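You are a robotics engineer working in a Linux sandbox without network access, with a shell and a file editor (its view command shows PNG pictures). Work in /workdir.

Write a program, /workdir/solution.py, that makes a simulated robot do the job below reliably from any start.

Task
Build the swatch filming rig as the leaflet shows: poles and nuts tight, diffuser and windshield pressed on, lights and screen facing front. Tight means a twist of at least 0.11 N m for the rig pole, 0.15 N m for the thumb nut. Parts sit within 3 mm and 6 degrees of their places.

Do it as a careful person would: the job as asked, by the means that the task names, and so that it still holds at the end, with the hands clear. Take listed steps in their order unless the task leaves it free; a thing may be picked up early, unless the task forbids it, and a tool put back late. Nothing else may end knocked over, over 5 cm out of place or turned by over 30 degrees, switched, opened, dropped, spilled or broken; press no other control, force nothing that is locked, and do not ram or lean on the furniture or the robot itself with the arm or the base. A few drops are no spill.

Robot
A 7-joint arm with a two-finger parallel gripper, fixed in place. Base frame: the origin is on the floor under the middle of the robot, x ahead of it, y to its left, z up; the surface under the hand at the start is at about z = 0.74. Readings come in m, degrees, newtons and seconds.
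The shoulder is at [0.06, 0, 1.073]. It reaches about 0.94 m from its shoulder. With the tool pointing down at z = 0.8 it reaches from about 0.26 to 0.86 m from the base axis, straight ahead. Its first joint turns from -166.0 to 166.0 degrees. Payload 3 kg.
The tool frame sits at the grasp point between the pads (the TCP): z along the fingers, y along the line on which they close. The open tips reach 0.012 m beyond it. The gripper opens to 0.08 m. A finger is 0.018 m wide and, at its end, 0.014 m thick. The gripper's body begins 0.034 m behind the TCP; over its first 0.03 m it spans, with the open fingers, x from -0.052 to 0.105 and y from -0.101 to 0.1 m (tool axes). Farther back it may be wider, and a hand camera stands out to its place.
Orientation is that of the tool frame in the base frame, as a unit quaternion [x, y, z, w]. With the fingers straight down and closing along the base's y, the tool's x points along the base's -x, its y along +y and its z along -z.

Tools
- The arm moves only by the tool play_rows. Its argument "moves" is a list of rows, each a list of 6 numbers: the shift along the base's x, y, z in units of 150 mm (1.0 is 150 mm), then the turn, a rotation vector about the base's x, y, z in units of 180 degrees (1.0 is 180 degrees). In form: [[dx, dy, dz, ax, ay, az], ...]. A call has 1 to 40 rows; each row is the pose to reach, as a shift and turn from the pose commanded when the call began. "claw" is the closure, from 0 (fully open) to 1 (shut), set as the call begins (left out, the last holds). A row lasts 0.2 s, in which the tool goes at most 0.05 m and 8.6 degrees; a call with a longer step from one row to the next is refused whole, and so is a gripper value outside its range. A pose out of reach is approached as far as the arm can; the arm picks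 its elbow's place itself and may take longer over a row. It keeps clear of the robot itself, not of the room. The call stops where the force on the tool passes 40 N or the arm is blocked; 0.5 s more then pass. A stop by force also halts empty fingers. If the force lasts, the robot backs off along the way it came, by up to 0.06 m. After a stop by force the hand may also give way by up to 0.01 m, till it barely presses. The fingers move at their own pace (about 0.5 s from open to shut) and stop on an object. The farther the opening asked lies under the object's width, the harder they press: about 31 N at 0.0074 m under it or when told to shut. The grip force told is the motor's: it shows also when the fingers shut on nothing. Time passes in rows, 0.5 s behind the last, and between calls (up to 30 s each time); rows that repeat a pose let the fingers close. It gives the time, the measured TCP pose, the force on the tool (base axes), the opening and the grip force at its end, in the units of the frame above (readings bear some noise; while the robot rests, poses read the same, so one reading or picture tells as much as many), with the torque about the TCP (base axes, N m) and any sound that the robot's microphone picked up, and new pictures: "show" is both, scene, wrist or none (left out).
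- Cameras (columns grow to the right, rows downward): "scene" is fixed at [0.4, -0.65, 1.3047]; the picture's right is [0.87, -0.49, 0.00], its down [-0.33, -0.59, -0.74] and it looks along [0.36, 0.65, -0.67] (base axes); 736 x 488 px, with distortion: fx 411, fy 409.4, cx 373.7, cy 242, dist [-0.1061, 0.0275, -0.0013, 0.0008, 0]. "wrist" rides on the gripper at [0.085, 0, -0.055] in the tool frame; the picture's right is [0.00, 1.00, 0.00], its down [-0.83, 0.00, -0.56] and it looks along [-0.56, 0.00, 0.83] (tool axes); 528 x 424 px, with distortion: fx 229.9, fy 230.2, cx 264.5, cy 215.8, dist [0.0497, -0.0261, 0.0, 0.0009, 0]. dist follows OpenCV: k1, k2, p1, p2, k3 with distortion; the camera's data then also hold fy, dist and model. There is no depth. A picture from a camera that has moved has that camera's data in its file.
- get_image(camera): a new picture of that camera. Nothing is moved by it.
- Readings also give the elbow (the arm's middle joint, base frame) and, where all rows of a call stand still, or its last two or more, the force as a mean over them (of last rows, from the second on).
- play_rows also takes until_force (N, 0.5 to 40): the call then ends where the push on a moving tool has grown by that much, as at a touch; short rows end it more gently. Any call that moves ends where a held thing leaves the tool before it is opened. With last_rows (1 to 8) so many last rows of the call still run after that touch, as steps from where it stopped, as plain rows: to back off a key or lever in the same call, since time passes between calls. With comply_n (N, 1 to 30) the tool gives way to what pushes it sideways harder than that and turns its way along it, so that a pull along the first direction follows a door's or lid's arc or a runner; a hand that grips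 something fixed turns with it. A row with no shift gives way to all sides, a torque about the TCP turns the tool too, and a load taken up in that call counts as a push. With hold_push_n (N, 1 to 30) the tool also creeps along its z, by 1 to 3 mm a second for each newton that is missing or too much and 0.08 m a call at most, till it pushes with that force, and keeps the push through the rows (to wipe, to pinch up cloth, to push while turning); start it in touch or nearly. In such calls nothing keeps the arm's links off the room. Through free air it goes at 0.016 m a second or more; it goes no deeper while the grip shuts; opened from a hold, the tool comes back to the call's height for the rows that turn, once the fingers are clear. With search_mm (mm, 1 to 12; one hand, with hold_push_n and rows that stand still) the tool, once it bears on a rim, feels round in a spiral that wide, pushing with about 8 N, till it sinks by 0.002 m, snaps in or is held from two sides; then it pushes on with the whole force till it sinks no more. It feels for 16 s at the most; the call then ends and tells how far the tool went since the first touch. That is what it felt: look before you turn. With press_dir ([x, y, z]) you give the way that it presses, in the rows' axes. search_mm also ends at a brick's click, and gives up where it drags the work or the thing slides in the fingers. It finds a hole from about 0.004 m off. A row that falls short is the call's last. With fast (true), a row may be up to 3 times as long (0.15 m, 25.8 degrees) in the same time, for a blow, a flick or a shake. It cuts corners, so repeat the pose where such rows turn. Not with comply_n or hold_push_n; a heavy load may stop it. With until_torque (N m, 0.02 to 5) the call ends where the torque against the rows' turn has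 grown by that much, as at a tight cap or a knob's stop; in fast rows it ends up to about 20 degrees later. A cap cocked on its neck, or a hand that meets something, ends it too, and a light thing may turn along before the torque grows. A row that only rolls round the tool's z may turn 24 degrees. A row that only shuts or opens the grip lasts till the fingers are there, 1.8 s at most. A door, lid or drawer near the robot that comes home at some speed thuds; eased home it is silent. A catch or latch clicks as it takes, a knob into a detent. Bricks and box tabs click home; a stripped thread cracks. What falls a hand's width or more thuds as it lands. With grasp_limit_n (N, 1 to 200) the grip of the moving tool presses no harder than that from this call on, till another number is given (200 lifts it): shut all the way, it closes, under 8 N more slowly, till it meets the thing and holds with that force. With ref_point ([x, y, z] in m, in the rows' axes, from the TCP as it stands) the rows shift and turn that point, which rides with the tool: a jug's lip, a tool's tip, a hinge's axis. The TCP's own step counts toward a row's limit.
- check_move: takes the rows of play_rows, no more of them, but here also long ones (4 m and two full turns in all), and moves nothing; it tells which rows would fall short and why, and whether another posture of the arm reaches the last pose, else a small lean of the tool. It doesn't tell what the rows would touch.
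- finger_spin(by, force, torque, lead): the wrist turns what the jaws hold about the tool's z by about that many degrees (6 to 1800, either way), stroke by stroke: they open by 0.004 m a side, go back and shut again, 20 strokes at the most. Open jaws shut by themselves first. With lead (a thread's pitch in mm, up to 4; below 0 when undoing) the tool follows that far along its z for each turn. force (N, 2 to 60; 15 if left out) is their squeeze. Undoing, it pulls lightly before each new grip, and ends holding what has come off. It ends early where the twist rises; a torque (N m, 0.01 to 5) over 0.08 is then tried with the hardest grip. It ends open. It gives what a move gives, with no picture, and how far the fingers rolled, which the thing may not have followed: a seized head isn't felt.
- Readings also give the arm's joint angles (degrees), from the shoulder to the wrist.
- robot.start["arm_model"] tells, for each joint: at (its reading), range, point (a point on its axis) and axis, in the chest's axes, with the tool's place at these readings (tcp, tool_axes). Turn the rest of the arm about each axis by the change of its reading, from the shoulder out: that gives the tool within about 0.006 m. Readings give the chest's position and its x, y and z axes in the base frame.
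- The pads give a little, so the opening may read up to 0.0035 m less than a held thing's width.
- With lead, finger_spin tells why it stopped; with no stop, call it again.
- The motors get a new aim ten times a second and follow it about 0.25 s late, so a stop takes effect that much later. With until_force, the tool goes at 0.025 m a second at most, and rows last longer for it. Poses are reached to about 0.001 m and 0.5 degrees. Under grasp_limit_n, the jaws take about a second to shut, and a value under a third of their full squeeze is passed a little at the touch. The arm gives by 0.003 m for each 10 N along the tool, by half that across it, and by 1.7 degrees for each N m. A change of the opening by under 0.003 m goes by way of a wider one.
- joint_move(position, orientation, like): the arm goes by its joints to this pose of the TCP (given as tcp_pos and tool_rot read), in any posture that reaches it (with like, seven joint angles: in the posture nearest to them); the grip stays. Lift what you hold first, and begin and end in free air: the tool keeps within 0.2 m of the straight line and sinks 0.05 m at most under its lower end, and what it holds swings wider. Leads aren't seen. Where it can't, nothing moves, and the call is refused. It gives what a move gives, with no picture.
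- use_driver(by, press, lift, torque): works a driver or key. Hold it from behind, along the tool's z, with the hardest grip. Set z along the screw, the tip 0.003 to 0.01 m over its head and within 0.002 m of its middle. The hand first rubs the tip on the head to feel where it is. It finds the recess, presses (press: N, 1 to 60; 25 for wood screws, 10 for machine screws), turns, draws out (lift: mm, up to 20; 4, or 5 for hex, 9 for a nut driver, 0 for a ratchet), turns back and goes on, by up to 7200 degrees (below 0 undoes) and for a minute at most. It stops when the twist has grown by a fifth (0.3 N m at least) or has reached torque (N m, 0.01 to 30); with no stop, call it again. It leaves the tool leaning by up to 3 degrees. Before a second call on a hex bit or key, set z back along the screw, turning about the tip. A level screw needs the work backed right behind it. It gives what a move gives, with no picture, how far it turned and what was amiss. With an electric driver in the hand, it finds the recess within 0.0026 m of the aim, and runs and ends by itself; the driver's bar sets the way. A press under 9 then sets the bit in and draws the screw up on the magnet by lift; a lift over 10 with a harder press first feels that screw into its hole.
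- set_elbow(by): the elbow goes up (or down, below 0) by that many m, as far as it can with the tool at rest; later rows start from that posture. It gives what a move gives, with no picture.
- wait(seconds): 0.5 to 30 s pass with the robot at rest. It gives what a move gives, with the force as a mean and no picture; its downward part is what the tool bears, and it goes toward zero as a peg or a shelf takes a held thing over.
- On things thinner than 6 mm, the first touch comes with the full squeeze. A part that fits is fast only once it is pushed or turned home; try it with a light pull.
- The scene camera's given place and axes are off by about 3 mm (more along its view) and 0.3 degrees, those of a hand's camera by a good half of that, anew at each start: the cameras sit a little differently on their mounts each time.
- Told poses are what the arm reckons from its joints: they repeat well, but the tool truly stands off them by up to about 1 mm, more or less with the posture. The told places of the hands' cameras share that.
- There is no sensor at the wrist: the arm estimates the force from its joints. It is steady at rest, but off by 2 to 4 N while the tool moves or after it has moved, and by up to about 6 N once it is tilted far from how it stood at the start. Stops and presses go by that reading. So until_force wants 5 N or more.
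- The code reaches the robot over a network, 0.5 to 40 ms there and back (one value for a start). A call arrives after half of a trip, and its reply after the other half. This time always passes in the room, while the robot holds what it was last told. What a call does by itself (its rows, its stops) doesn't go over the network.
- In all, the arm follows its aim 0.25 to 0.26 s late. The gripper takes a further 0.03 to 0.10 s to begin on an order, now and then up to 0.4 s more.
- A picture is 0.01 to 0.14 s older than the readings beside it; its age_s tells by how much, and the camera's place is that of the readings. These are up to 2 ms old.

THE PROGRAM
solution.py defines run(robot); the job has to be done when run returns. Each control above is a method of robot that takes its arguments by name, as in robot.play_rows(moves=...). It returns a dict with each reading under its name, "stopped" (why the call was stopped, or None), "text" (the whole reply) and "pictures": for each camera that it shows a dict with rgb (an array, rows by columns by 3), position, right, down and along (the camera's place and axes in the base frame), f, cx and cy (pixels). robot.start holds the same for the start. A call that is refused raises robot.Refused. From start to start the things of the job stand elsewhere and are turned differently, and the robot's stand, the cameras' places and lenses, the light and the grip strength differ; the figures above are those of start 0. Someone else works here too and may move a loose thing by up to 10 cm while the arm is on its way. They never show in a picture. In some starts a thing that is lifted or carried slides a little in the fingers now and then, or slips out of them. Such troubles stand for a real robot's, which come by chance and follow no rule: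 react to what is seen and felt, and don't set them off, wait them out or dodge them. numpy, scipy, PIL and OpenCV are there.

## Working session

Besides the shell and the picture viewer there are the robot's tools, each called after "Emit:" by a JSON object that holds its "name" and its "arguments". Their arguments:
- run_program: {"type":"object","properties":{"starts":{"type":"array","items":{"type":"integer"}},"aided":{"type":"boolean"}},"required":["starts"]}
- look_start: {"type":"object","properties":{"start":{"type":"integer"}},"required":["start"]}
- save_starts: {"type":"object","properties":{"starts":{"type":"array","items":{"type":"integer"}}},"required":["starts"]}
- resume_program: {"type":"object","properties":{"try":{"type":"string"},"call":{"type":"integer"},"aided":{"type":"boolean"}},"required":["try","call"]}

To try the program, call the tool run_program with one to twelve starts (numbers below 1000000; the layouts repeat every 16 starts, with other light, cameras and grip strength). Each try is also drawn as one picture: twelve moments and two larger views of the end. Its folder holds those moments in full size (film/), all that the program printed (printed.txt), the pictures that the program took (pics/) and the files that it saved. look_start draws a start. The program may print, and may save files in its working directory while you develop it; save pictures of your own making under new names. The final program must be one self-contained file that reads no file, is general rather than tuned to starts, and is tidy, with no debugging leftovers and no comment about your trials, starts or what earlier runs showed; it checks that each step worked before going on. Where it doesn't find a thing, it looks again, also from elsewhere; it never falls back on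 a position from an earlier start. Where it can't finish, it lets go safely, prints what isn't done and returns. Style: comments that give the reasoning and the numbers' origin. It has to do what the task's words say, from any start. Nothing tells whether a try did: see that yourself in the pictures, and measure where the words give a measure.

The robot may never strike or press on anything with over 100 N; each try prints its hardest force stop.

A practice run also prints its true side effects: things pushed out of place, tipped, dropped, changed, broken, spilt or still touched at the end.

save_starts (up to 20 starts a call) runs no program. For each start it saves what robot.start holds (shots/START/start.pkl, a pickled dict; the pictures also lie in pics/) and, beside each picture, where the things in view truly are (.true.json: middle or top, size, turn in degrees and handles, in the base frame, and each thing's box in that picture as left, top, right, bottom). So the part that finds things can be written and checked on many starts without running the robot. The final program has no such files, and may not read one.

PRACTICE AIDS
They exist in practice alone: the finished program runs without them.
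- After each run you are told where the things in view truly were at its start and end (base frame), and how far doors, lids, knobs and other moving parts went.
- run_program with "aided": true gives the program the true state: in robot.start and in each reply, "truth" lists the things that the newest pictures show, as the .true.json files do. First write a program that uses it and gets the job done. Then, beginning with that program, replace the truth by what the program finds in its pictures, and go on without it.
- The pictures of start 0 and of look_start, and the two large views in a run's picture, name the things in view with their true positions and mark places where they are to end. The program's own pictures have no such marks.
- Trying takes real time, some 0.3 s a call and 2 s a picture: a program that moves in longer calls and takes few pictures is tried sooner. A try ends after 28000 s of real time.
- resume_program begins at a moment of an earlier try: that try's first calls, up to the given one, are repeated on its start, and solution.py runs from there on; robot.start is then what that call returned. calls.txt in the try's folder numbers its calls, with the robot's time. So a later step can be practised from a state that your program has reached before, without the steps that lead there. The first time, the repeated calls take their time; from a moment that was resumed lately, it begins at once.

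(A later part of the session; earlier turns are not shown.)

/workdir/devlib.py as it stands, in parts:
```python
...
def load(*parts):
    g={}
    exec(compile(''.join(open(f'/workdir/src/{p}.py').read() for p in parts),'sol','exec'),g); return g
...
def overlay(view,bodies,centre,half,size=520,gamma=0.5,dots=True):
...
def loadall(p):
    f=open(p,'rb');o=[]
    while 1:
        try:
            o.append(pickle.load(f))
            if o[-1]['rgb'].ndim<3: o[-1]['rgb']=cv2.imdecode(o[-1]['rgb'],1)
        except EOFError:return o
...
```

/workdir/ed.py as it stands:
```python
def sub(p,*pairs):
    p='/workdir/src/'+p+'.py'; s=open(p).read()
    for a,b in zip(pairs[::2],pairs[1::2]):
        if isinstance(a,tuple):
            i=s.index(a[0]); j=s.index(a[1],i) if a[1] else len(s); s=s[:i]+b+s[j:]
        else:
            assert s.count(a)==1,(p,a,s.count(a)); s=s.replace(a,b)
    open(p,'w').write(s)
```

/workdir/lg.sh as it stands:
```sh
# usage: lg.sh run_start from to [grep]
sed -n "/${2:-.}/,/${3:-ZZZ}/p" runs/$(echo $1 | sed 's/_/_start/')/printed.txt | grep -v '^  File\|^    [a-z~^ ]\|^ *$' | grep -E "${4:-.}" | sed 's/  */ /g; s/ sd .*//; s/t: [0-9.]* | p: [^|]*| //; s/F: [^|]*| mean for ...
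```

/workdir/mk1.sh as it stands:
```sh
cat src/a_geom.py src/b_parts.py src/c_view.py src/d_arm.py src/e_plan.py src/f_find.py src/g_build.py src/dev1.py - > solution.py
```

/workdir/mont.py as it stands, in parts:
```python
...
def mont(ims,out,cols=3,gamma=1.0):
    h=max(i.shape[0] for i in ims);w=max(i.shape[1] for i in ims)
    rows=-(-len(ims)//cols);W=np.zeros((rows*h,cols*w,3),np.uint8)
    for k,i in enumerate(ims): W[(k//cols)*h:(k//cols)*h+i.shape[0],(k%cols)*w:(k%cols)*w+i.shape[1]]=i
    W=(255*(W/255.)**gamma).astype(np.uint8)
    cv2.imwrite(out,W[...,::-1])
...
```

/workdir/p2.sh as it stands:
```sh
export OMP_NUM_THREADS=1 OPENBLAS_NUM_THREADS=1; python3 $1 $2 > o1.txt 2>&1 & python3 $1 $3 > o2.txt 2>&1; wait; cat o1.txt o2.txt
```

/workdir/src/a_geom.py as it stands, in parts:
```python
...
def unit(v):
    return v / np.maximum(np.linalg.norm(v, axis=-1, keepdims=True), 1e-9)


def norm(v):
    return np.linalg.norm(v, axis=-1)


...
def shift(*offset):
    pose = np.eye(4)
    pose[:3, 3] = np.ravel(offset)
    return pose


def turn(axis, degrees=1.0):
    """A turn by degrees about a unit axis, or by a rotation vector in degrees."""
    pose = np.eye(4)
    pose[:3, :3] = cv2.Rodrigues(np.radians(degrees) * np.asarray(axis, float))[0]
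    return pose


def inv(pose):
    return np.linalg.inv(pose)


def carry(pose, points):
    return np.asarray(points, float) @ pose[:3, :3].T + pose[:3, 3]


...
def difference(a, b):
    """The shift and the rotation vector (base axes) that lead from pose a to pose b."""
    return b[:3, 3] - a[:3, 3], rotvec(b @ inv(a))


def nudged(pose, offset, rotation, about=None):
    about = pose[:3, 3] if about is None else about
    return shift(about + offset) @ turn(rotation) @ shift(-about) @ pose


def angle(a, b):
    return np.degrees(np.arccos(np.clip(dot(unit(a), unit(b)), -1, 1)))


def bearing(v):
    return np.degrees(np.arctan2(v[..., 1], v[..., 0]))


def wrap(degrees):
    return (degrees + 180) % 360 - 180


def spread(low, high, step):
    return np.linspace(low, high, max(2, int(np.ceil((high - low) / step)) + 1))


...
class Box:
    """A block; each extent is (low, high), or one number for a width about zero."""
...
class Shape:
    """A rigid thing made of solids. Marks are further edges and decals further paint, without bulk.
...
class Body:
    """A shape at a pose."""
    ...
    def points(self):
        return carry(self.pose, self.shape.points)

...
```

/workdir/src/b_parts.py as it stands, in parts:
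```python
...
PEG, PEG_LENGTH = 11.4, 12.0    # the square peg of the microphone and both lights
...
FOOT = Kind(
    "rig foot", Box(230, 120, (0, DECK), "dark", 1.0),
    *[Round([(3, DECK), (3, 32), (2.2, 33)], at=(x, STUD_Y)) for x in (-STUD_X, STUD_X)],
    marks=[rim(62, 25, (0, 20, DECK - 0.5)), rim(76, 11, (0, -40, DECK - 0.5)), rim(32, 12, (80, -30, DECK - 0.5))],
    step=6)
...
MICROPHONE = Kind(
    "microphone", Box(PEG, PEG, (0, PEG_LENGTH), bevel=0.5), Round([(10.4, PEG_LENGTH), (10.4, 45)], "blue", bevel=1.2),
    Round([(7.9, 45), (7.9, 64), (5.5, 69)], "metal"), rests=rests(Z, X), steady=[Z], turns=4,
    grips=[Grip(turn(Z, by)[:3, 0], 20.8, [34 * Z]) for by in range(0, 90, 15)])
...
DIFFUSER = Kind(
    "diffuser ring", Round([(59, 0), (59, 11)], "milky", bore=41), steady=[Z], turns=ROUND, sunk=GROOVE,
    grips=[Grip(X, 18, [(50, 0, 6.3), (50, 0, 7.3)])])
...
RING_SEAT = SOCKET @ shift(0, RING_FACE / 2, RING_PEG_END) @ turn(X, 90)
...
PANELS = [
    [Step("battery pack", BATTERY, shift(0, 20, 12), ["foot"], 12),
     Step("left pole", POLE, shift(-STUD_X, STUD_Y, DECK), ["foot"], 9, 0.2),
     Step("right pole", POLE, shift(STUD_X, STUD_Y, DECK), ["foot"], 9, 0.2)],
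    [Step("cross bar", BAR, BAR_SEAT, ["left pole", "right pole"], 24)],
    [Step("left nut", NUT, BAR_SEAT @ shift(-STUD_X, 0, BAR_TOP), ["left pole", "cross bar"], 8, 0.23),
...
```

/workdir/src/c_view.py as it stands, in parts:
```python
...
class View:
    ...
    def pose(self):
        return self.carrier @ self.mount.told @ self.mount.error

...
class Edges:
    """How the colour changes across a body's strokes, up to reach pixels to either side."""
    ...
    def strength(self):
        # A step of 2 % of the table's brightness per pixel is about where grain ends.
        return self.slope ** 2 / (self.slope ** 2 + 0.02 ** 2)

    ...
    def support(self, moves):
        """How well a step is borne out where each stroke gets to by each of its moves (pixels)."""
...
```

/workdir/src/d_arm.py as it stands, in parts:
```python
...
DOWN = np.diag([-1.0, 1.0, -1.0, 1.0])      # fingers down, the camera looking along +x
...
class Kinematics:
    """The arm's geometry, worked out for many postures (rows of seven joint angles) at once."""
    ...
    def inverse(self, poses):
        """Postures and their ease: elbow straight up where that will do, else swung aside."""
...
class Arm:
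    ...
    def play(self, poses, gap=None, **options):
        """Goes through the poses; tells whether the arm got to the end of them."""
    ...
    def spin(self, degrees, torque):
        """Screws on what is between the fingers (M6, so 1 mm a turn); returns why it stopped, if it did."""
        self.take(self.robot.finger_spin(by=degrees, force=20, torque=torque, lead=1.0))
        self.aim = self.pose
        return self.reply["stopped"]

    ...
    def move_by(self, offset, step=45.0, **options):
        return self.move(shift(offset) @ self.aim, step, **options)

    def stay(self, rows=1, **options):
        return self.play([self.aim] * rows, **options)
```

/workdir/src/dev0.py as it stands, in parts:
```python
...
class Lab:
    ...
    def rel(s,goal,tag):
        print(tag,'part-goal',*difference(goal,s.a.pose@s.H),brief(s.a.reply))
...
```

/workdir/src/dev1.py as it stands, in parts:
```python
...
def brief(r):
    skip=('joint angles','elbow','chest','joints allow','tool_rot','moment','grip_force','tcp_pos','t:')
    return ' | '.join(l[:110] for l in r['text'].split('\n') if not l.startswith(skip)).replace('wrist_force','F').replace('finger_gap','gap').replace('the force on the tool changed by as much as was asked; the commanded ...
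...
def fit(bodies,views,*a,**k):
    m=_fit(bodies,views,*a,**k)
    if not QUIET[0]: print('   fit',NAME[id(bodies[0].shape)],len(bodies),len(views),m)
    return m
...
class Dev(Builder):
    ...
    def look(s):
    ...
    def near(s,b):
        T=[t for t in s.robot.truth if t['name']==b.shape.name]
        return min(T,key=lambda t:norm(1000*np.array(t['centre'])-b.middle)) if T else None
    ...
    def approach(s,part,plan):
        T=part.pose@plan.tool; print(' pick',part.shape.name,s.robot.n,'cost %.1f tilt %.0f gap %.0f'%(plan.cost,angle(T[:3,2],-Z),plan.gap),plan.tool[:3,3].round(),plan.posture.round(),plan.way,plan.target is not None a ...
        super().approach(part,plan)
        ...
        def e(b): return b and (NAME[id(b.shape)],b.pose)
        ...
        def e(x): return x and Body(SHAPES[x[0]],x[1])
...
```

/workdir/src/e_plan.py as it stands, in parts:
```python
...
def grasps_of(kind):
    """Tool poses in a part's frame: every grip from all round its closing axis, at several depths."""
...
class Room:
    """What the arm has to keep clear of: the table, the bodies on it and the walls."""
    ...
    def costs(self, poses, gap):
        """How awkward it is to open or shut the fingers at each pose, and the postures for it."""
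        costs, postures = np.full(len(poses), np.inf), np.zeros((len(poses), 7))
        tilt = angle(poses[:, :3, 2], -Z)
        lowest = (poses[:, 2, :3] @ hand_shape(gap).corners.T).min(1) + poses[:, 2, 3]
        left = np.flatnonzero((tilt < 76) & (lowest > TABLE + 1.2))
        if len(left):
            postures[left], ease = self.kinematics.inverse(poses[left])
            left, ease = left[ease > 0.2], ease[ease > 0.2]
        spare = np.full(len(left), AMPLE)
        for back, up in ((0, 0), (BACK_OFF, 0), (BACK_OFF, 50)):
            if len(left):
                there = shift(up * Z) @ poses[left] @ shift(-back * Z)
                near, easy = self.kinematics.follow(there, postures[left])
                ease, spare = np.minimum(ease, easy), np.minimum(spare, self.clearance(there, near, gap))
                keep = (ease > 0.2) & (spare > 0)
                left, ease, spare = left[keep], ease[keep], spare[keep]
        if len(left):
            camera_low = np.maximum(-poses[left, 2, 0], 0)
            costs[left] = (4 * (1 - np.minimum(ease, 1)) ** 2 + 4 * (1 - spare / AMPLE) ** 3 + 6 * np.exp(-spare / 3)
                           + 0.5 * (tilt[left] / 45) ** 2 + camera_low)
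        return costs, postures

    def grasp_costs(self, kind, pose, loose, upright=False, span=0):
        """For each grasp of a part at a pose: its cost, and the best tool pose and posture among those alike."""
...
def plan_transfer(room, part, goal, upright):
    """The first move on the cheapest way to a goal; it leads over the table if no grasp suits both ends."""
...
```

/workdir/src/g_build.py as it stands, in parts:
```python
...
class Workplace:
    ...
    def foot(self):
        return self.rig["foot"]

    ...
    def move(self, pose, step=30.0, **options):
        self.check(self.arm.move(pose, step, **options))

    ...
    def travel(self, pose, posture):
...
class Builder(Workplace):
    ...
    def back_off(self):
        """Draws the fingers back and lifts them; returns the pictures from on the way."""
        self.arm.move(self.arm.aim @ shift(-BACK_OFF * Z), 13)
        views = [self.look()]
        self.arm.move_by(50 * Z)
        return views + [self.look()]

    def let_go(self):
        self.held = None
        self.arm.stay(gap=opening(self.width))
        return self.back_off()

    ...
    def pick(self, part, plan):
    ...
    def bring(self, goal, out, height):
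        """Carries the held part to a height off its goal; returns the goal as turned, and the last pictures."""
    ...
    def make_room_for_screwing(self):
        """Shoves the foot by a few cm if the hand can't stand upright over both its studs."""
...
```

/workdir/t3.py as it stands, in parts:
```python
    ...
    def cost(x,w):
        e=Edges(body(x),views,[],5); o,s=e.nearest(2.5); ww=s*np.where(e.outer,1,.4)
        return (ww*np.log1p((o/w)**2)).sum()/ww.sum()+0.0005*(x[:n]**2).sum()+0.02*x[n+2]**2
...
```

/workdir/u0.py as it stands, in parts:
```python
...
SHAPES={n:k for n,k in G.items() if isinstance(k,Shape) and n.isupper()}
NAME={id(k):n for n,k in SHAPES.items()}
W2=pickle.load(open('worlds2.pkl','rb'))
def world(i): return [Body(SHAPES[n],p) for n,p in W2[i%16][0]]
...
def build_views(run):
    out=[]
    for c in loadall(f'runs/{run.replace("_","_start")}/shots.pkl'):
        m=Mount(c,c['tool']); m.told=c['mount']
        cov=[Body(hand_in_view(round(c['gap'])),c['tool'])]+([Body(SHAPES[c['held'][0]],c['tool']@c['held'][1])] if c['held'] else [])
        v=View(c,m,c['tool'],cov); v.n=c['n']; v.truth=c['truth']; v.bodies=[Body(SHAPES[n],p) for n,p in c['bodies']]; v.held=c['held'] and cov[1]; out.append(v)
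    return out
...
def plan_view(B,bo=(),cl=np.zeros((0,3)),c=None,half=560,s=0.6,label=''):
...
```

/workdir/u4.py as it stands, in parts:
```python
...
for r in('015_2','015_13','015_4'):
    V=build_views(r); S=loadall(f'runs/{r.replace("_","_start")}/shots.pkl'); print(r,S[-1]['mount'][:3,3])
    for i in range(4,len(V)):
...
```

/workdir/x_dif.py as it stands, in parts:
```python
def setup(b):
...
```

```bash
cd /workdir; sh lg.sh 022_34 "" "" "^X|pick|Error|Trouble|fit RING| look|!" 200
```

```text
 pick diffuser ring 465 cost 4.4 tilt 37 gap 30 [-42. -27. 19.] [65. 72. 3. 56. 47. 38. 91.] None False
 look 481 held true-est [-1.88 -0.35 -0.9 ] tilt 0 est 0 gap 16.8
 look 489 held true-est [-1.59 -0.48 -0.74] tilt 90 est 90 gap 16.8
 look 491 held true-est [-1.28 0.26 -0.78] tilt 90 est 90 gap 16.8
 fit RING_LIGHT 1 5 [0.13 0.12 0.12 0.07 0.09 0.01]
X -5 494 F [-1.2 0.9 2.9] snaps 0 (([ -0.1, -42.4, 9.6]), 90) (array([-1.6, 1.7, 27.8]), 90) [-0.1 -0. 28.1]
X 0 496 F [-1.8 0.9 1.4] snaps 0 (([ 0.6, -42.4, 8.9]), 90) (array([-1.2, 1.7, 23.6]), 90) [-0.5 0.2 23.6]
X 4 498 F [-0.9 0.7 1.4] snaps 0 (([ -1.2, -42.4, 5.2]), 88) (array([-1.6, 2.6, 18.6]), 89) [ 0.1 0.8 19.1]
X 8 500 F [-1.5 2. 0.5] snaps 0 (([ -1. , -42.4, 2.4]), 86) (array([-1.2, 2.6, 14.4]), 87) [ 0.1 1.1 15.1]
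X 12 502 F [-2.7 1.6 1.2] snaps 0 (([ -1. , -42.4, -5.4]), 82) (array([-1.6, 2.6, 10.8]), 86) [ 0.1 1.7 11.5]
X 16 504 F [-1.5 1.8 2. ] snaps 0 (([ -1. , -42.4, -5.4]), 82) (array([-1.3, 2.6, 6.6]), 84) [0. 1.4 7.2]
X 20 506 F [-1.3 1.8 1. ] snaps 0 (([ -1.7, -42.4, -6.2]), 81) (array([-1.7, 2.6, 3. ]), 83) [-0.4 1.1 3.3]
X 24 508 F [-0.9 0.7 1.7] snaps 0 (([ -1.6, -42.4, -7.6]), 80) (array([-1.4, 2.6, -1.2]), 81) [-0.3 1.3 -0.8]
X 28 510 F [-0.2 0.8 2.2] snaps 0 (([ -1.4, -42.4, -10.4]), 79) (array([-1. , 2.6, -5.5]), 79) [ 0.2 1.2 -4.6]
X 32 512 F [-1.7 -0.1 3.4] snaps 0 (([ -1.1, -42.4, -13.2]), 77) (array([-1.5, 2.6, -9. ]), 78) [ 0.1 1.6 -8.2]
X back 514 F [-1.6 1.6 1.1] snaps 0 (([ -1.5, -41.4, -9. ]), 80) (array([-1. , 1.7, 20.8]), 91) [-0.3 -0.3 21.4]
X free 520 F [-2. 2.2 1.2] snaps 0 (([ -1.5, -41.4, -9. ]), 80) (array([13. , 45.7, 40.3]), 86) None
X later 522 F [-2. 2.2 1.2] snaps 0 (([ -1.5, -41.4, -9. ]), 80) (array([10.1, 44.7, 41.5]), 82) None
```

```bash
cd /workdir && cat x_dif.py - <<'E' | sh mk1.sh
RESUME='/workdir/runs/020_start34/state457.pkl'
def HOOK(b):
    arm,ring,goal,path,tell=setup(b)
    b.held.pose=inv(arm.pose)@shift(ring.pose[:3,:3]@[-1.4,1.4,-.5])@arm.pose@b.held.pose
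    b.move(*path(-5),3); arm.stay(3); tell(-5); last=-5
    for d in (0,4,8,16,22,24,26,28,30,32,34,36):
        arm.play(path(*spread(last,d,0.8),d,d,d)); last=d; tell(d)
        if d in(0,8,16,26): b.look()
        if arm.snaps: break
    arm.play(path(*spread(0,last,1.5)[::-1],0,0,0,meet=0)); tell('back')
    b.let_go(); tell('free'); b.robot.wait(seconds=10); tell('later')
    raise KeyboardInterrupt
E
```

```text
(no output)
```

Emit:
{"name": "resume_program", "arguments": {"try": "020_start34", "call": 457, "aided": true}}

```text
start 34: the program ran to its end; ended at 1161 s after 75 calls; force stops 0; side effects: rig diffuser is still touched; picture: runs/023_start34/film.png
truly, at the start (base frame, m): rig foot middle [0.503, 0.347, 0.756], turned 49.0 degrees; cross bar middle [0.65, 0.531, 0.748], turned 113.0 degrees; ring light middle [0.456, 0.649, 0.749], turned -48.0 degrees; microphone middle [0.367, 0.424, 0.774], turned 117.0 degrees; fill light middle [0.695, 0.301, 0.781], turned -46.0 degrees; colour filter middle [0.8, 0.399, 0.769], turned -16.0 degrees; shutter remote middle [0.672, 0.09, 0.765], turned -7.0 degrees; battery pack middle [0.816, 0.096, 0.757], turned -94.0 degrees; phone middle [0.898, 0.339, 0.819], turned -77.0 degrees; rig pole middle [0.332, 0.473, 0.789], turned -6.0 degrees; rig pole middle [0.242, 0.617, 0.789], turned -24.0 degrees; thumb nut middle [0.577, 0.25, 0.747], turned -70.0 degrees; thumb nut middle [0.524, 0.215, 0.747], turned -33.0 degrees; diffuser ring middle [0.381, 0.805, 0.745], turned -110.0 degrees; foam windshield middle [0.643, 0.211, 0.757], turned -18.0 degrees; parts block middle [0.677, 0.322, 0.749], turned -46.0 degrees
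truly, at the end (base frame, m): rig foot middle [0.502, 0.348, 0.756], turned 49.0 degrees; cross bar middle [0.479, 0.368, 0.847], turned -130.0 degrees; ring light middle [0.466, 0.381, 0.949], turned 49.0 degrees; microphone middle [0.44, 0.323, 0.877], turned -131.0 degrees; fill light middle [0.519, 0.413, 0.878], turned 50.0 degrees; colour filter middle [0.526, 0.406, 0.901], turned 50.0 degrees; shutter remote middle [0.672, 0.09, 0.765], turned -7.0 degrees; battery pack middle [0.486, 0.361, 0.769], turned -131.0 degrees; phone middle [0.898, 0.339, 0.819], turned -77.0 degrees; rig pole middle [0.541, 0.44, 0.814], turned 73.0 degrees; rig pole middle [0.417, 0.296, 0.814], turned -121.0 degrees; thumb nut middle [0.541, 0.44, 0.863], turned 103.0 degrees; thumb nut middle [0.417, 0.296, 0.863], turned -9.0 degrees; diffuser ring middle [0.515, 0.353, 1.036], turned -171.0 degrees; foam windshield middle [0.44, 0.323, 0.905], turned -44.0 degrees; parts block middle [0.677, 0.322, 0.749], turned -46.0 degrees
```

```bash
cd /workdir; sh lg.sh 023_34 "" "" "^X|pick|Error|Trouble|fit RING|!" 200
```

```text
 pick diffuser ring 465 cost 4.4 tilt 37 gap 30 [-42. -27. 19.] [65. 72. 3. 56. 47. 38. 91.] None False
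 fit RING_LIGHT 1 5 [0.25 0.13 0.15 0.06 0.09 0.06]
X -5 494 F [-2. 2.2 1.6] snaps 0 (([ -0.1, -42.4, 9.7]), 90) (array([ 1.9, -1.3, 29. ]), 90) [ 0.3 -0.2 27.9]
X 0 496 F [-1.9 1.6 2.7] snaps 0 (([ -0.1, -42.4, 9.7]), 90) (array([ 0.1, -1.3, 25.3]), 89) [-0.4 -0.3 23.2]
X 4 499 F [-1.8 1.2 1.7] snaps 0 (([ -0.6, -42.4, 7.5]), 89) (array([ 0.3, -0.3, 22.5]), 86) [-0.2 0.4 19.6]
X 8 501 F [-1.2 1.5 2.5] snaps 0 (([ -0.4, -42.4, 4.7]), 87) (array([ 1.3, 0.7, 19. ]), 84) [ 0.2 0.8 15.3]
X 16 504 F [-2. 1.9 0.9] snaps 0 (([ -0.3, -42.4, -5.9]), 82) (array([ 1.2, 1.6, 11.2]), 80) [-0.1 1.6 7.1]
X 22 507 F [-0.9 1.7 1.4] snaps 0 (([ -0.3, -42.4, -5.9]), 82) (array([0.3, 1.6, 5.4]), 78) [-0. 1.6 1.5]
X 24 509 F [-1. 1.9 1.7] snaps 0 (([ -0.2, -42.4, -7.3]), 81) (array([0.5, 1.6, 2.6]), 77) [ 0.1 1.9 -1.3]
X 26 511 F [-1. 2.5 1.6] snaps 0 (([ -0. , -42.4, -8.7]), 80) (array([0.6, 2.6, 1.2]), 77) [ 0.2 2.1 -2.9]
X 28 514 F [-1.1 1.9 1.8] snaps 0 (([ 0.1, -42.4, -10.2]), 79) (array([ 1.5, 2.6, -0.9]), 76) [ 0.5 2.1 -4.6]
X 30 516 F [-0.7 1.9 2.5] snaps 0 (([ -0.6, -42.4, -10.9]), 79) (array([ 1. , 2.6, -3. ]), 75) [ 0.4 2.3 -6.5]
X 32 518 F [-1.6 2.2 2.5] snaps 0 (([ -0.5, -42.4, -12.3]), 78) (array([ 1.1, 1.6, -4.4]), 74) [ 0.5 1.7 -8.7]
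X 34 520 F [-0.7 2.6 1.9] snaps 0 (([ -0.3, -42.4, -13.7]), 77) (array([ 1.3, 1.6, -7.3]), 73) [ 0.2 1.7 -11. ]
X 36 522 F [-0.9 1.2 1.1] snaps 0 (([ -0.2, -42.4, -15.1]), 76) (array([ 1.4, 1.6, -8.7]), 73) [ 0.3 1.7 -12.7]
X back 524 F [-2.2 2.5 1. ] snaps 0 (([ 0.8, -41.4, -10.8]), 79) (array([ 1.5, -0.3, 25.4]), 87) [ 0.3 0.1 21.2]
X free 530 F [-1.3 1.2 2.2] snaps 0 (([ 0.8, -41.4, -10.8]), 79) (array([10.7, 44.7, 43.8]), 83) None
X later 532 F [-1.3 1.2 2.2] snaps 0 (([ 0.8, -41.4, -10.8]), 79) (array([11.4, 45.7, 44.6]), 83) None
```

```bash
cd /workdir && sed -i 's/(tilt < 76)/(tilt < 95)/' src/e_plan.py && cat > w2.py <<'E'
from u0 import *
import sys
def state(p):
    d=pickle.load(open(p,'rb')); e=lambda x:Body(SHAPES[x[0]],x[1])
    return [e(x) for x in [*d['rig'].values(),*d['loose'],*d['fix']]],d['borders'],d['clutter']
if 11 not in W2:
    for i,p in ((11,'runs/020_start27/state49.pkl'),(15,'runs/020_start31/state49.pkl')):
        B,bo,cl=state(p); W2[i]=([(NAME[id(b.shape)],b.pose) for b in B],bo,cl)
    pickle.dump(W2,open('worlds2.pkl','wb'))
kin=Kinematics(pickle.load(open('shots/0/start.pkl','rb')))
g=grasps_of(DIFFUSER); tilt=angle(g.poses[:,:3,2],-Z).round(1)
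for i in map(int,sys.argv[1:]):
    B=world(i); foot=[b for b in B if b.shape is FOOT][0]
    rig=[foot]+[Body(s.kind,foot.pose@s.seat) for p in PANELS[:6] for s in p]
    rest=[b for b in B if not any(b.shape is r.shape for r in rig) and b.shape is not DIFFUSER]
    room=Room(kin,rig+rest,W2[i][1],W2[i][2])
    ring=foot.pose@RING_SEAT
    goal=nudged(ring@shift(0,0,16),0,-5*ring[:3,0],carry(ring,(0,-141,0)))
    c,P,Q=room.grasp_costs(DIFFUSER,goal,False); c=c-g.cost/2
    pk=room.grasp_costs(DIFFUSER,[b for b in B if b.shape is DIFFUSER][0].pose,True)[0]-g.cost/2
    print(i,'face %4.0f r %3.0f'%(wrap(bearing(ring[:3,2])-bearing(kin.shoulder-ring[:3,3])),norm(ring[:2,3]-[60,0])),' '.join('%.0f:%.1f/%.1f'%(t,pk[tilt==t].min(),c[tilt==t].min()) for t in sorted(set(tilt))[:8]),flush=True)
E
python3 w2.py; sh p2.sh w2.py "0 1 2 3 4 5 6 7" "8 9 10 11 12 13 14 15"
```

```text
Traceback (most recent call last):
  File "/workdir/w2.py", line 16, in <module>
    room=Room(kin,rig+rest,W2[i][1],W2[i][2])
                                    ~~~~~^^^
IndexError: tuple index out of range
Traceback (most recent call last):
  File "/workdir/w2.py", line 16, in <module>
    room=Room(kin,rig+rest,W2[i][1],W2[i][2])
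                                    ~~~~~^^^
IndexError: tuple index out of range
```

```bash
cd /workdir && cat v1.py; sed -i 's/W2\[i\]\[1\],W2\[i\]\[2\]/W2[i][1]/' w2.py;  sh p2.sh w2.py "0 1 2 3 4 5 6 7" "8 9 10 11 12 13 14 15"
```

```text
from u0 import *
for i in map(int,sys.argv[1:]):
    K=Kinematics(pickle.load(open(f'shots/{i}/start.pkl','rb'))); B=world(i); bo=W2[i][1]; cl=np.zeros((0,3))
    if os.path.exists(f'/tmp/found{i+16}.pkl'):
        F,bo,cl=pickle.load(open(f'/tmp/found{i+16}.pkl','rb')); B=[b for b in B if b.shape is not LEAFLET]+[Body(LEAFLET,p) for n,p in F if n=='LEAFLET']
        cl=cl[KDTree(np.concatenate([b.points for b in B])).query(cl)[0]>2500]
    foot=[b for b in B if b.shape is FOOT][0]; out=f'{i}: studs {[round(norm((carry(foot.pose,(x,30,0))-K.shoulder)[:2])) for x in (-95,95)]} '; t=time.time()
    for s in STEPS:
        goal=foot.pose@s.seat; out+=' '+s.name.split()[-1][:4]
        for k in range(4):
            part,p=min([(b,plan_transfer(r,b,goal,bool(s.torque))) for b in B if b.shape is s.kind and not hasattr(b,'done') for r in [Room(K,[o for o in B if o is not b],bo,cl)]],key=lambda o:o[1].cost)
            out+=' %.1f'%p.cost+'r'*int(p.grasp is not None and not np.allclose(p.grasp,p.tool))
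            if p.way is not None and np.isfinite(p.cost): part.pose=shift(p.way-5*unit(p.way))@part.pose; out+='S%.0f'%norm(p.way); continue
            if p.target is None or np.isinf(p.cost): break
            part.pose=p.target; out+='>'
        if s.torque:
            r=Room(K,[o for o in B if o is not part],bo,cl); T=np.array([goal@turn(Z,y)@p.grasp for y in range(0,360,10)]); q,e=K.inverse(T); c=r.clearance(T,q,opening(p.width))
            if c.min()<10 or np.median(e)<.6: out+='(sweep %.0f %d ease %.1f)'%(c.min(),(c<5).sum(),np.median(e))
        part.pose=goal; part.done=1
    print(out,'%.0fs'%(time.time()-t),flush=True)
0 face -105 r 412 0:0.2/inf 8:0.1/inf 15:0.1/inf 22:0.1/inf 30:0.2/inf 38:0.3/inf 45:0.6/inf 52:inf/inf
1 face    9 r 583 0:0.0/inf 8:0.0/inf 15:0.1/inf 22:0.1/11.9 30:0.2/inf 38:0.3/inf 45:0.6/inf 52:inf/inf
2 face   97 r 557 0:inf/inf 8:inf/inf 15:2.7/inf 22:0.4/inf 30:0.2/inf 38:0.3/inf 45:0.6/inf 52:inf/inf
3 face  112 r 371 0:0.0/11.8 8:0.0/11.5 15:0.1/10.1 22:0.1/9.9 30:0.2/inf 38:0.3/inf 45:0.6/inf 52:inf/inf
4 face   47 r 463 0:0.0/inf 8:0.0/inf 15:0.1/inf 22:0.1/inf 30:0.2/inf 38:0.3/inf 45:0.6/inf 52:inf/inf
5 face  124 r 522 0:0.0/inf 8:0.0/inf 15:0.1/inf 22:0.1/inf 30:0.2/inf 38:0.3/inf 45:0.6/inf 52:inf/inf
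6 face    2 r 608 0:0.0/inf 8:0.0/inf 15:0.1/inf 22:0.1/inf 30:0.2/inf 38:0.3/inf 45:0.6/inf 52:inf/inf
7 face  124 r 518 0:0.1/inf 8:0.0/inf 15:0.1/inf 22:0.1/10.3 30:0.2/inf 38:0.3/inf 45:0.6/inf 52:inf/inf
8 face    9 r 591 0:0.0/12.8 8:0.0/11.6 15:0.1/10.7 22:0.1/10.3 30:0.2/inf 38:0.3/inf 45:0.6/inf 52:inf/inf
9 face    6 r 676 0:0.0/inf 8:0.0/inf 15:0.1/inf 22:0.1/inf 30:0.2/inf 38:0.3/inf 45:0.6/inf 52:inf/inf
10 face  169 r 552 0:0.0/inf 8:0.0/inf 15:0.1/inf 22:0.1/inf 30:0.2/inf 38:0.3/inf 45:0.6/inf 52:inf/inf
11 face   12 r 572 0:0.0/inf 8:0.0/inf 15:0.1/inf 22:0.1/inf 30:0.2/inf 38:0.3/inf 45:0.5/inf 52:10.1/inf
12 face    1 r 783 0:0.0/inf 8:0.0/inf 15:0.1/inf 22:0.1/inf 30:0.2/inf 38:0.3/inf 45:0.6/inf 52:inf/inf
13 face  -86 r 528 0:0.0/inf 8:0.0/inf 15:0.1/inf 22:0.1/inf 30:0.2/inf 38:0.3/inf 45:0.6/inf 52:inf/inf
14 face   -6 r 483 0:0.0/inf 8:0.0/inf 15:0.1/inf 22:0.1/inf 30:0.2/inf 38:0.3/inf 45:0.6/inf 52:inf/inf
15 face  -57 r 534 0:inf/11.2 8:inf/10.9 15:2.0/9.5 22:0.3/9.9 30:0.2/inf 38:0.3/inf 45:0.5/inf 52:9.4/inf
```

```bash
cd /workdir && sed -i 's/^    room=Room(kin,rig+rest/    r=rig[-1].pose; rig[-1].pose=nudged(r,0,-5*r[:3,0],carry(r,(0,-141,0)))@shift(0,0,-8)\n&/' w2.py;  sh p2.sh w2.py "0 1 2 3 4 5 6 7" "8 9 10 11 12 13 14 15" | sed 's/ 52:.*//'
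```

```text
0 face -105 r 412 0:0.2/1.8 8:0.1/1.5 15:0.1/1.2 22:0.1/1.0 30:0.2/0.7 38:0.3/0.6 45:0.6/0.5
1 face    9 r 583 0:0.0/2.8 8:0.0/1.6 15:0.1/1.2 22:0.1/1.0 30:0.2/0.7 38:0.3/0.6 45:0.6/0.5
2 face   97 r 557 0:inf/1.8 8:inf/1.5 15:2.7/1.2 22:0.4/1.0 30:0.2/0.7 38:0.3/0.6 45:0.6/0.5
3 face  112 r 371 0:0.0/1.8 8:0.0/1.5 15:0.1/1.2 22:0.1/1.0 30:0.2/0.7 38:0.3/0.6 45:0.6/0.5
4 face   47 r 463 0:0.0/1.8 8:0.0/1.5 15:0.1/1.2 22:0.1/1.0 30:0.2/0.7 38:0.3/0.6 45:0.6/0.5
5 face  124 r 522 0:0.0/1.8 8:0.0/1.5 15:0.1/1.2 22:0.1/1.0 30:0.2/0.7 38:0.3/0.6 45:0.6/0.5
6 face    2 r 608 0:0.0/inf 8:0.0/4.1 15:0.1/1.4 22:0.1/1.0 30:0.2/0.8 38:0.3/0.6 45:0.6/0.5
7 face  124 r 518 0:0.1/1.8 8:0.0/1.5 15:0.1/1.2 22:0.1/1.0 30:0.2/0.7 38:0.3/0.6 45:0.6/0.5
8 face    9 r 591 0:0.0/2.7 8:0.0/1.5 15:0.1/1.2 22:0.1/1.0 30:0.2/0.7 38:0.3/0.6 45:0.6/0.5
9 face    6 r 676 0:0.0/inf 8:0.0/2.7 15:0.1/1.3 22:0.1/1.0 30:0.2/0.7 38:0.3/0.6 45:0.6/0.5
10 face  169 r 552 0:0.0/inf 8:0.0/inf 15:0.1/inf 22:0.1/inf 30:0.2/inf 38:0.3/0.6 45:0.6/0.5
11 face   12 r 572 0:0.0/1.9 8:0.0/1.5 15:0.1/1.2 22:0.1/1.0 30:0.2/0.7 38:0.3/0.6 45:0.5/0.5
12 face    1 r 783 0:0.0/inf 8:0.0/inf 15:0.1/1.5 22:0.1/1.1 30:0.2/0.7 38:0.3/0.6 45:0.6/0.5
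13 face  -86 r 528 0:0.0/1.8 8:0.0/1.5 15:0.1/1.2 22:0.1/1.0 30:0.2/0.7 38:0.3/0.6 45:0.6/0.5
14 face   -6 r 483 0:0.0/3.3 8:0.0/1.8 15:0.1/1.2 22:0.1/1.0 30:0.2/0.7 38:0.3/0.6 45:0.6/0.5
15 face  -57 r 534 0:inf/1.8 8:inf/1.5 15:2.0/1.2 22:0.3/1.0 30:0.2/0.7 38:0.3/0.6 45:0.5/0.5
```

```bash
cd /workdir && cat > x_dif.py <<'E'
def HOOK(b):
    arm=b.arm
    ring=b.rig['ring light']; ring.pose=ring.pose@shift(0,0,1); b.seats['ring light']=b.seats['ring light']@shift(0,0,1)
    dif=[p for p in b.loose if p.shape is DIFFUSER][0]; step=PANELS[6][0]
    g=grasps_of(DIFFUSER); g.cost[:]+=angle(g.poses[:,:3,2],-Z)/4
    plan=plan_transfer(b.room(dif),dif,b.foot.pose@step.seat@shift(0,0,8),False)
    b.pick(dif,plan)
    goal,views=b.bring(ring.pose@shift(0,0,24),ring.pose[:3,2],5); spin=turn(Z,bearing((inv(ring.pose)@goal)[:3,0]))
    R0=ring.pose; R=R0[:3,:3]; H=b.held.pose
    def lean(t): return R0@shift(0,-141,0)@turn(X,-t)@shift(0,141,0)
    def at(t,u,h,f): return lean(t)@shift(SIDE,-59+u,16+h)@turn(X,f)@shift(0,59,0)@spin@inv(H)
    def tell(tag):
        F=np.array(arm.reply.get('mean force',arm.reply['wrist_force']))@R; sn=arm.snaps; st=arm.reply['stopped']
        b.look(); T={t['name']:t for t in b.robot.truth}
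        r,d=[carry(inv(R0),1000*np.array(T[n]['centre'])) for n in('ring light','diffuser ring')]
        t=np.degrees(np.arcsin((9.5-r[2])/98.5)); rel=carry(inv(lean(t))@R0,d)-[r[0]*1.43,0,21.5]
        print('X',tag,b.robot.n,'F',F.round(1),'snaps',sn,bool(st),'ring',r.round(1),T['ring light']['tilt'],'dif',rel.round(1),T['diffuser ring']['tilt'],b.held and b.held.shape is DIFFUSER and (d-carry(inv(R0)@arm.pose@H,5.5*Z)).round(1))
    b.move(at(0,3,8,0),3); tell('off')
    b.move(at(10,3,.5,8),1.2); tell('in')
    arm.move(at(10,-6,.5,8),.8,until_force=5); tell('down')
    u=carry(inv(lean(10))@arm.pose@H@inv(spin),(0,-59,0))[1]+59; print('X u',u)
    arm.play([at(10,u+.3,.5,f) for f in spread(0,8,.5)[::-1]]); tell('flat')
    b.held=None; arm.stay(3,gap=30); tell('open')
    arm.move_by(30*R0[:3,2],4); tell('away')
    ring.pose=lean(8.5); d=b.rig['diffuser']=Body(DIFFUSER,ring.pose@shift(0,0,17))
    P=np.array([ring.pose@turn(Z,a)@shift(0,52,14)@turn(X,90)@turn(Z,f) for a in range(-60,61,15) for f in (0,180)])
    c,q=b.room(ring,d).costs(P,45); k=c.argmin(); print('X pinch',k,c[k])
    arm.stay(gap=45); b.travel(P[k]@shift(0,0,-50),q[k]); tell('over')
    b.move(P[k],5); tell('round')
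    arm.stay(2,gap=0,grasp_limit_n=60); tell('pinched'); print('X gap',arm.gap)
    G=inv(ring.pose)@P[k]
    arm.play([lean(t)@G for t in spread(0,8.5,.5)[::-1]]); tell('upright')
    arm.move_by(-6*Z,1,until_force=6); tell('pressed')
    arm.stay(2,gap=45); tell('open'); b.back_off(); b.robot.wait(seconds=10); tell('later')
    raise KeyboardInterrupt
SIDE=0
E
cat x_dif.py - <<'E' | sh mk1.sh
RESUME='/workdir/runs/020_start34/state457.pkl'
E
```

```text
(no output)
```

Emit:
{"name": "resume_program", "arguments": {"try": "020_start34", "call": 457, "aided": true}}

```text
start 34: the program ran to its end; ended at 1142 s after 55 calls; force stops 0; side effects: none; picture: runs/024_start34/film.png
truly, at the start (base frame, m): rig foot middle [0.503, 0.347, 0.756], turned 49.0 degrees; cross bar middle [0.65, 0.531, 0.748], turned 113.0 degrees; ring light middle [0.456, 0.649, 0.749], turned -48.0 degrees; microphone middle [0.367, 0.424, 0.774], turned 117.0 degrees; fill light middle [0.695, 0.301, 0.781], turned -46.0 degrees; colour filter middle [0.8, 0.399, 0.769], turned -16.0 degrees; shutter remote middle [0.672, 0.09, 0.765], turned -7.0 degrees; battery pack middle [0.816, 0.096, 0.757], turned -94.0 degrees; phone middle [0.898, 0.339, 0.819], turned -77.0 degrees; rig pole middle [0.332, 0.473, 0.789], turned -6.0 degrees; rig pole middle [0.242, 0.617, 0.789], turned -24.0 degrees; thumb nut middle [0.577, 0.25, 0.747], turned -70.0 degrees; thumb nut middle [0.524, 0.215, 0.747], turned -33.0 degrees; diffuser ring middle [0.381, 0.805, 0.745], turned -110.0 degrees; foam windshield middle [0.643, 0.211, 0.757], turned -18.0 degrees; parts block middle [0.677, 0.322, 0.749], turned -46.0 degrees
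truly, at the end (base frame, m): rig foot middle [0.502, 0.348, 0.756], turned 49.0 degrees; cross bar middle [0.479, 0.368, 0.847], turned -130.0 degrees; ring light middle [0.479, 0.367, 0.948], turned 50.0 degrees; microphone middle [0.44, 0.323, 0.877], turned -131.0 degrees; fill light middle [0.519, 0.413, 0.878], turned 50.0 degrees; colour filter middle [0.526, 0.406, 0.901], turned 50.0 degrees; shutter remote middle [0.672, 0.09, 0.765], turned -7.0 degrees; battery pack middle [0.486, 0.361, 0.769], turned -131.0 degrees; phone middle [0.898, 0.339, 0.819], turned -77.0 degrees; rig pole middle [0.541, 0.44, 0.814], turned 73.0 degrees; rig pole middle [0.417, 0.296, 0.814], turned -121.0 degrees; thumb nut middle [0.541, 0.44, 0.863], turned 103.0 degrees; thumb nut middle [0.417, 0.296, 0.863], turned -9.0 degrees; diffuser ring middle [0.489, 0.359, 0.99], turned -130.0 degrees; foam windshield middle [0.44, 0.323, 0.905], turned -44.0 degrees; parts block middle [0.677, 0.322, 0.749], turned -46.0 degrees
```

```bash
cd /workdir; sh lg.sh 024_34 "" "" "^X|pick|Error|Trouble|fit RING|!" 200
```

```text
 pick diffuser ring 457 cost 8.0 tilt 22 gap 30 [ 24. -44. 18.] [ 68. 75. -1. 49. -19. 40. 51.] None False
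X off 480 F [-1.2 1.7 1.2] snaps 0 False ring [ 0.1 -42.1 10. ] 90 dif [-0.8 2.1 6.8] 90 [-0.3 -1.3 0.1]
X in 482 F [-1.1 2.8 3.2] snaps 0 False ring [ -0.7 -42.1 -6.3] 81 dif [0.1 0.1 7.3] 88 [-1.1 -1.4 0.5]
X down 484 F [-2.5 4.4 1.4] snaps 0 True ring [ -0.7 -42.1 -6.3] 81 dif [ 0.7 -1.9 7.7] 88 [-0.7 -1.7 0.4]
X u 0.7690282196168994
X flat 486 F [-2.8 2.3 1.8] snaps 0 False ring [ -1.3 -42.1 -8.5] 80 dif [ 0.1 -0.9 1.6] 80 [-1.3 -1.5 0.4]
X open 488 F [-2.8 2. 1.2] snaps 0 False ring [ -0.8 -42.1 -4.9] 82 dif [ 0.5 -0. 2.3] 82 None
X away 490 F [-1.9 3. 0.2] snaps 0 False ring [ -0.8 -42.1 -4.9] 82 dif [ 0.5 -0. 2.3] 82 None
X pinch 8 0.019281719845351385
X over 496 F [-2.5 1.4 0.7] snaps 0 False ring [ -0.8 -42.1 -4.9] 82 dif [ 0.5 -0. 2.3] 82 None
X round 498 F [-1.2 2. 0.9] snaps 0 False ring [ -0.8 -42.1 -4.9] 82 dif [ 0.5 -0. 2.3] 82 None
 ! 499 play_rows mF: [0.08, -1.37, 1.19] | gap: 0.0268 | heard: snap
X pinched 500 F [-1. 1.2 1. ] snaps 1 False ring [ -0.8 -42.1 -4.9] 82 dif [-0.1 -0.7 -0. ] 81 None
X gap 26.8
X upright 502 F [-0.1 1.4 -0.2] snaps 1 False ring [ -1.2 -42.1 8.5] 90 dif [ 0.2 -0.3 1.9] 90 None
X pressed 504 F [-0.9 1.8 0.6] snaps 1 True ring [ -0.5 -42.1 9.3] 90 dif [-0. -0.1 0.1] 90 None
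X open 506 F [-0.7 1.3 0.5] snaps 1 False ring [ -1.2 -42.1 8.5] 90 dif [ 0.9 -0.3 1.2] 90 None
X later 512 F [-1.5 1.1 0.9] snaps 1 False ring [ -1.2 -42.1 8.5] 90 dif [ 0.9 -0.3 1.2] 90 None
```

```bash
cd /workdir && sh lg.sh 020_35 "^mount" "^STEP batt" "." 260; sed -n 56,70p runs/020_start35/calls.txt | cut -c1-200; sh lg.sh 020_35 "" "" "!" 300 | head -5; cat >> u0.py <<'E'
def state(p):
    d=pickle.load(open('runs/'+p.replace('_','_start').replace(':','/state')+'.pkl','rb')); e=lambda x:Body(SHAPES[x[0]],x[1])
    K=Kinematics.__new__(Kinematics); K.__dict__=d['kin']
    return [e(x) for x in [*d['rig'].values(),*d['loose'],*d['fix']]],d['borders'],d['clutter'],K
E
python3 - <<'E'
from u0 import *
mont([plan_view(*state(p)[:3],label=p) for p in ('020_27:49','020_35:49','020_31:49','020_34:49')],'pics/a.png',2,1)
E
```

```text
mount [ 2.24 0.65 -2.95] [-0.19 0.13 0.11] 2204 49 19:39:28
 pick rig foot 49 cost 2.6 tilt 0 gap 80 [ 0. 79. 19.] [ -7. 18. -0. 160. -0. 2. 74.] [ 7.82 -49.38 0. ] False
 confirm 52 *foot=66 nut=61
 fit FOOT 1 1 [ 0.41 -0.17 0.12 0. -0. 0.09]
 confirm 55 *foot=55 nut=60 nut=57
 fit FOOT 1 2 [-0.35 -0.09 0.1 0. -0. -0.03]
 confirm 57
 fit FOOT 1 3 [-0.07 -0.07 0. 0. -0. -0.01]
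 confirm 59
 fit FOOT 1 4 [-0.12 -0.07 0.07 0. -0. -0.01]
 ! 61 play_rows F: [0.0, 0.2, 0.7] | gap: 0.08 | stops so far: 1, the hardest at 40 N | row 6: the force on the tool passed its limit at 40 N (the readings are from after the stop); the c
STEP battery pack 74 165.4 19:40:31
56 147.5 s play_rows
57 147.5 s get_image
58 149.6 s play_rows
59 149.6 s get_image
60 150.4 s play_rows
61 152.0 s play_rows
62 152.7 s play_rows
63 153.6 s play_rows
64 153.6 s get_image
65 154.6 s play_rows
66 154.6 s get_image
67 156.5 s joint_move
68 156.5 s get_image
69 159.5 s joint_move
70 159.5 s get_image
 ! 61 play_rows F: [0.0, 0.2, 0.7] | gap: 0.08 | stops so far: 1, the hardest at 40 N | row 6: the force on the tool passed its limit at 40 N (the readings are from after the stop); the c
```

View /workdir/pics/a.png

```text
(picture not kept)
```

```bash
cd /workdir && python3 - <<'E'
from u0 import *
B,bo,cl,K=state('020_35:49'); print(K.limits)
for z in (833,871,890,930):
    P=np.array([shift(*carry(B[0].pose,(-95,30,0))[:2],z)@turn(Z,y)@DOWN for y in (0,20,40)])
    q,e=K.inverse(P); print(z,q.round(),e)
ims=[]
for r in ('020_31','020_34'):
    S=loadall(f'runs/{r.replace("_","_start")}/shots.pkl'); V=build_views(r)
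    lo,hi={'020_31':(316,323),'020_34':(300,316)}[r]
    for v in V:
        if lo<v.n<=hi:
            t=[t for t in v.truth if t['name']=='microphone'][0]; c=1000*np.array(t['centre']); c[2]=750
            im=overlay(v,[],c,24,400,0.7); s=v.eye-c; cv2.putText(im,'%d az %.0f el %.0f d %.0f'%(v.n,(bearing(s)-t['yaw'])%90,90-angle(s,Z),norm(s)),(4,16),0,.6,(0,255,0)); ims.append(im)
mont(ims,'pics/a.png',3,1)
E
```

```text
[[-164.  -99. -164.    6. -164.  -33. -209.]
 [ 164.   99.  164.  174.  164.  179.  119.]]
833 [[ -60.   17.   46.  146.  150.  -25. -167.]
 [  15.   17.  -45.  146. -151.  -25.  105.]
 [  16.   17.  -46.  146. -150.  -25.   84.]] [0.45 0.46 0.45]
871 [[  34.  -43.  -75.  170.  -66.   47.   21.]
 [  33.  -42.  -74.  171.  -64.   45.    0.]
 [ -77.  -42.   74.  171.   65.   45. -104.]] [0.22 0.22 0.22]
890 [[  33.  -51.  -72.  170.  -65.   55.   21.]
 [  32.  -49.  -71.  170.  -64.   53.    0.]
 [ -76.  -50.   71.  170.   64.   53. -104.]] [0.21 0.21 0.21]
930 [[-73. -58.  63. 169.  58.  63. -62.]
 [-74. -60.  65. 169.  60.  65. -83.]
 [ 30. -59. -64. 169. -59.  64. -21.]] [0.24 0.24 0.24]
```

View /workdir/pics/a.png

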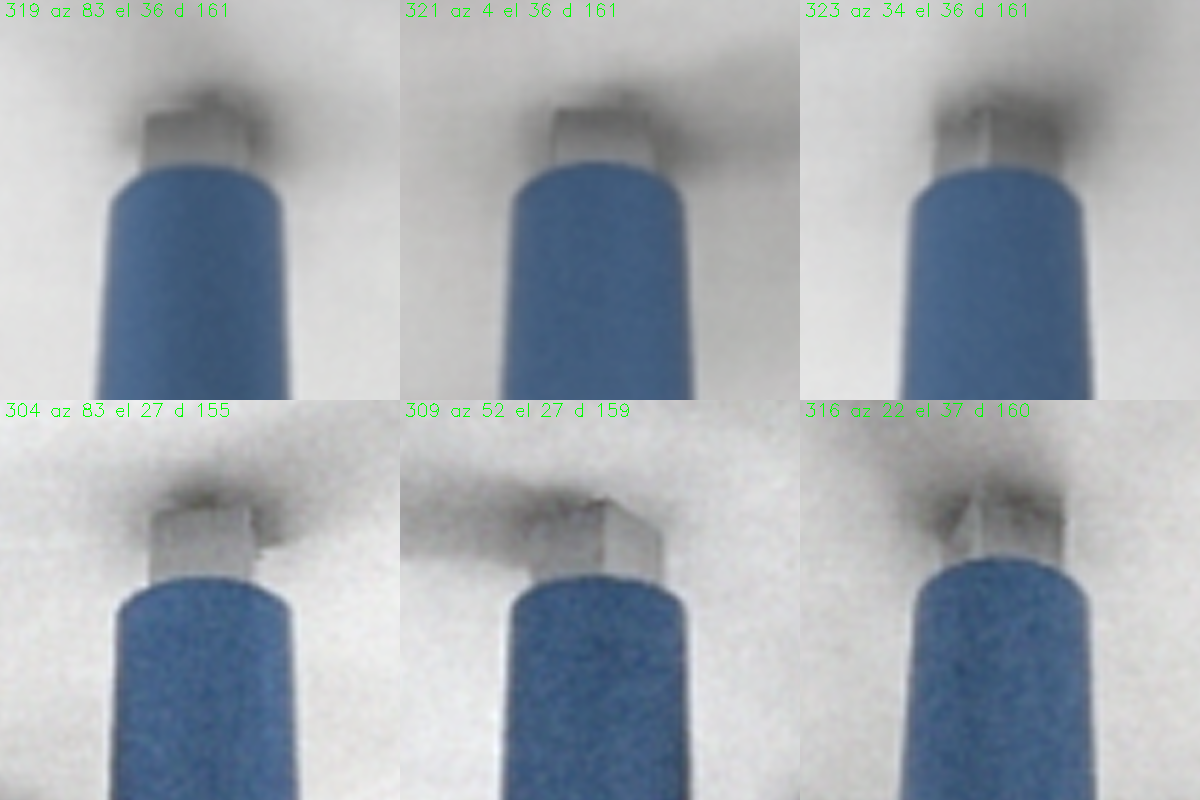

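```bash
cd /workdir && cat > w3.py <<'E'
from u0 import *
PG=Shape(Box(PEG,PEG,(0,7),bevel=0.5))
for r in sys.argv[1:]:
    S=loadall(f'runs/{r.replace("_","_start")}/shots.pkl'); V=build_views(r)
    for l in open(f'runs/{r.replace("_","_start")}/printed.txt'):
      if l.startswith('   peg'):
        n=int(l.split()[1]); k=[v.n for v in V].index(n); W=V[k-2:k+1]; true=float(l.split()[3])
        mic=[b for b in W[-1].bodies if b.shape is MICROPHONE][0]; fit([mic],W,(3,3,.4,0,0,0),W[-1].bodies)
        sc=[]
        for yaw in range(0,90,2):
            e=Edges(Body(PG,shift(mic.pose[:3,3])@turn(Z,true-44+yaw)),W,[],4)
            m=e.points[:,2]-mic.pose[2,3]; c=len(e.offsets)//2
            st=e.strength()[:,c]; su=e.support(np.zeros((e.count,1)))[:,0]; vert=(m>1)&(m<6); bot=m<1
            sc.append([st[vert].mean(),su[vert].mean(),st[bot].mean(),su[bot].mean(),su[m<6].mean(),st[m<6].mean()])
        sc=ndimage.gaussian_filter1d(np.array(sc),1.5,0,mode='wrap')
        print(r,n,sc.argmax(0)*2-44,(100*sc[::3,4]).round().astype(int))
E
python3 w3.py 020_31 020_34
python3 - <<'E'
from ed import sub
sub('g_build','arm.move_by(plan.way, 4, until_force=20)','arm.move_by(plan.way, 1.5, until_force=30)')
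E
sh mk1.sh <<'E'
RESUME='/workdir/runs/020_start35/state49.pkl'
def HOOK(b):
    def shove(body,plan):
        b.approach(body,plan); s=b.arm.pose
        for k in range(14):
            ok=b.arm.move_by(2*unit(plan.way),1); b.robot.get_image(camera='wrist'); print('X',k,difference(s,b.arm.pose)[0],brief(b.arm.reply)[:70],b.near(body)['centre'])
            if not ok: break
    b.shove=shove
    b.make_room_for_screwing()
    raise KeyboardInterrupt
E
```

```text
020_31 323 [ 8  6 -2  0  4 -6] [30 33 35 38 42 42 47 49 51 49 43 39 35 29 27]
020_34 316 [-2  0 -4 -8 -2 -2] [44 48 52 55 57 61 67 72 67 57 50 51 46 41 40]
```

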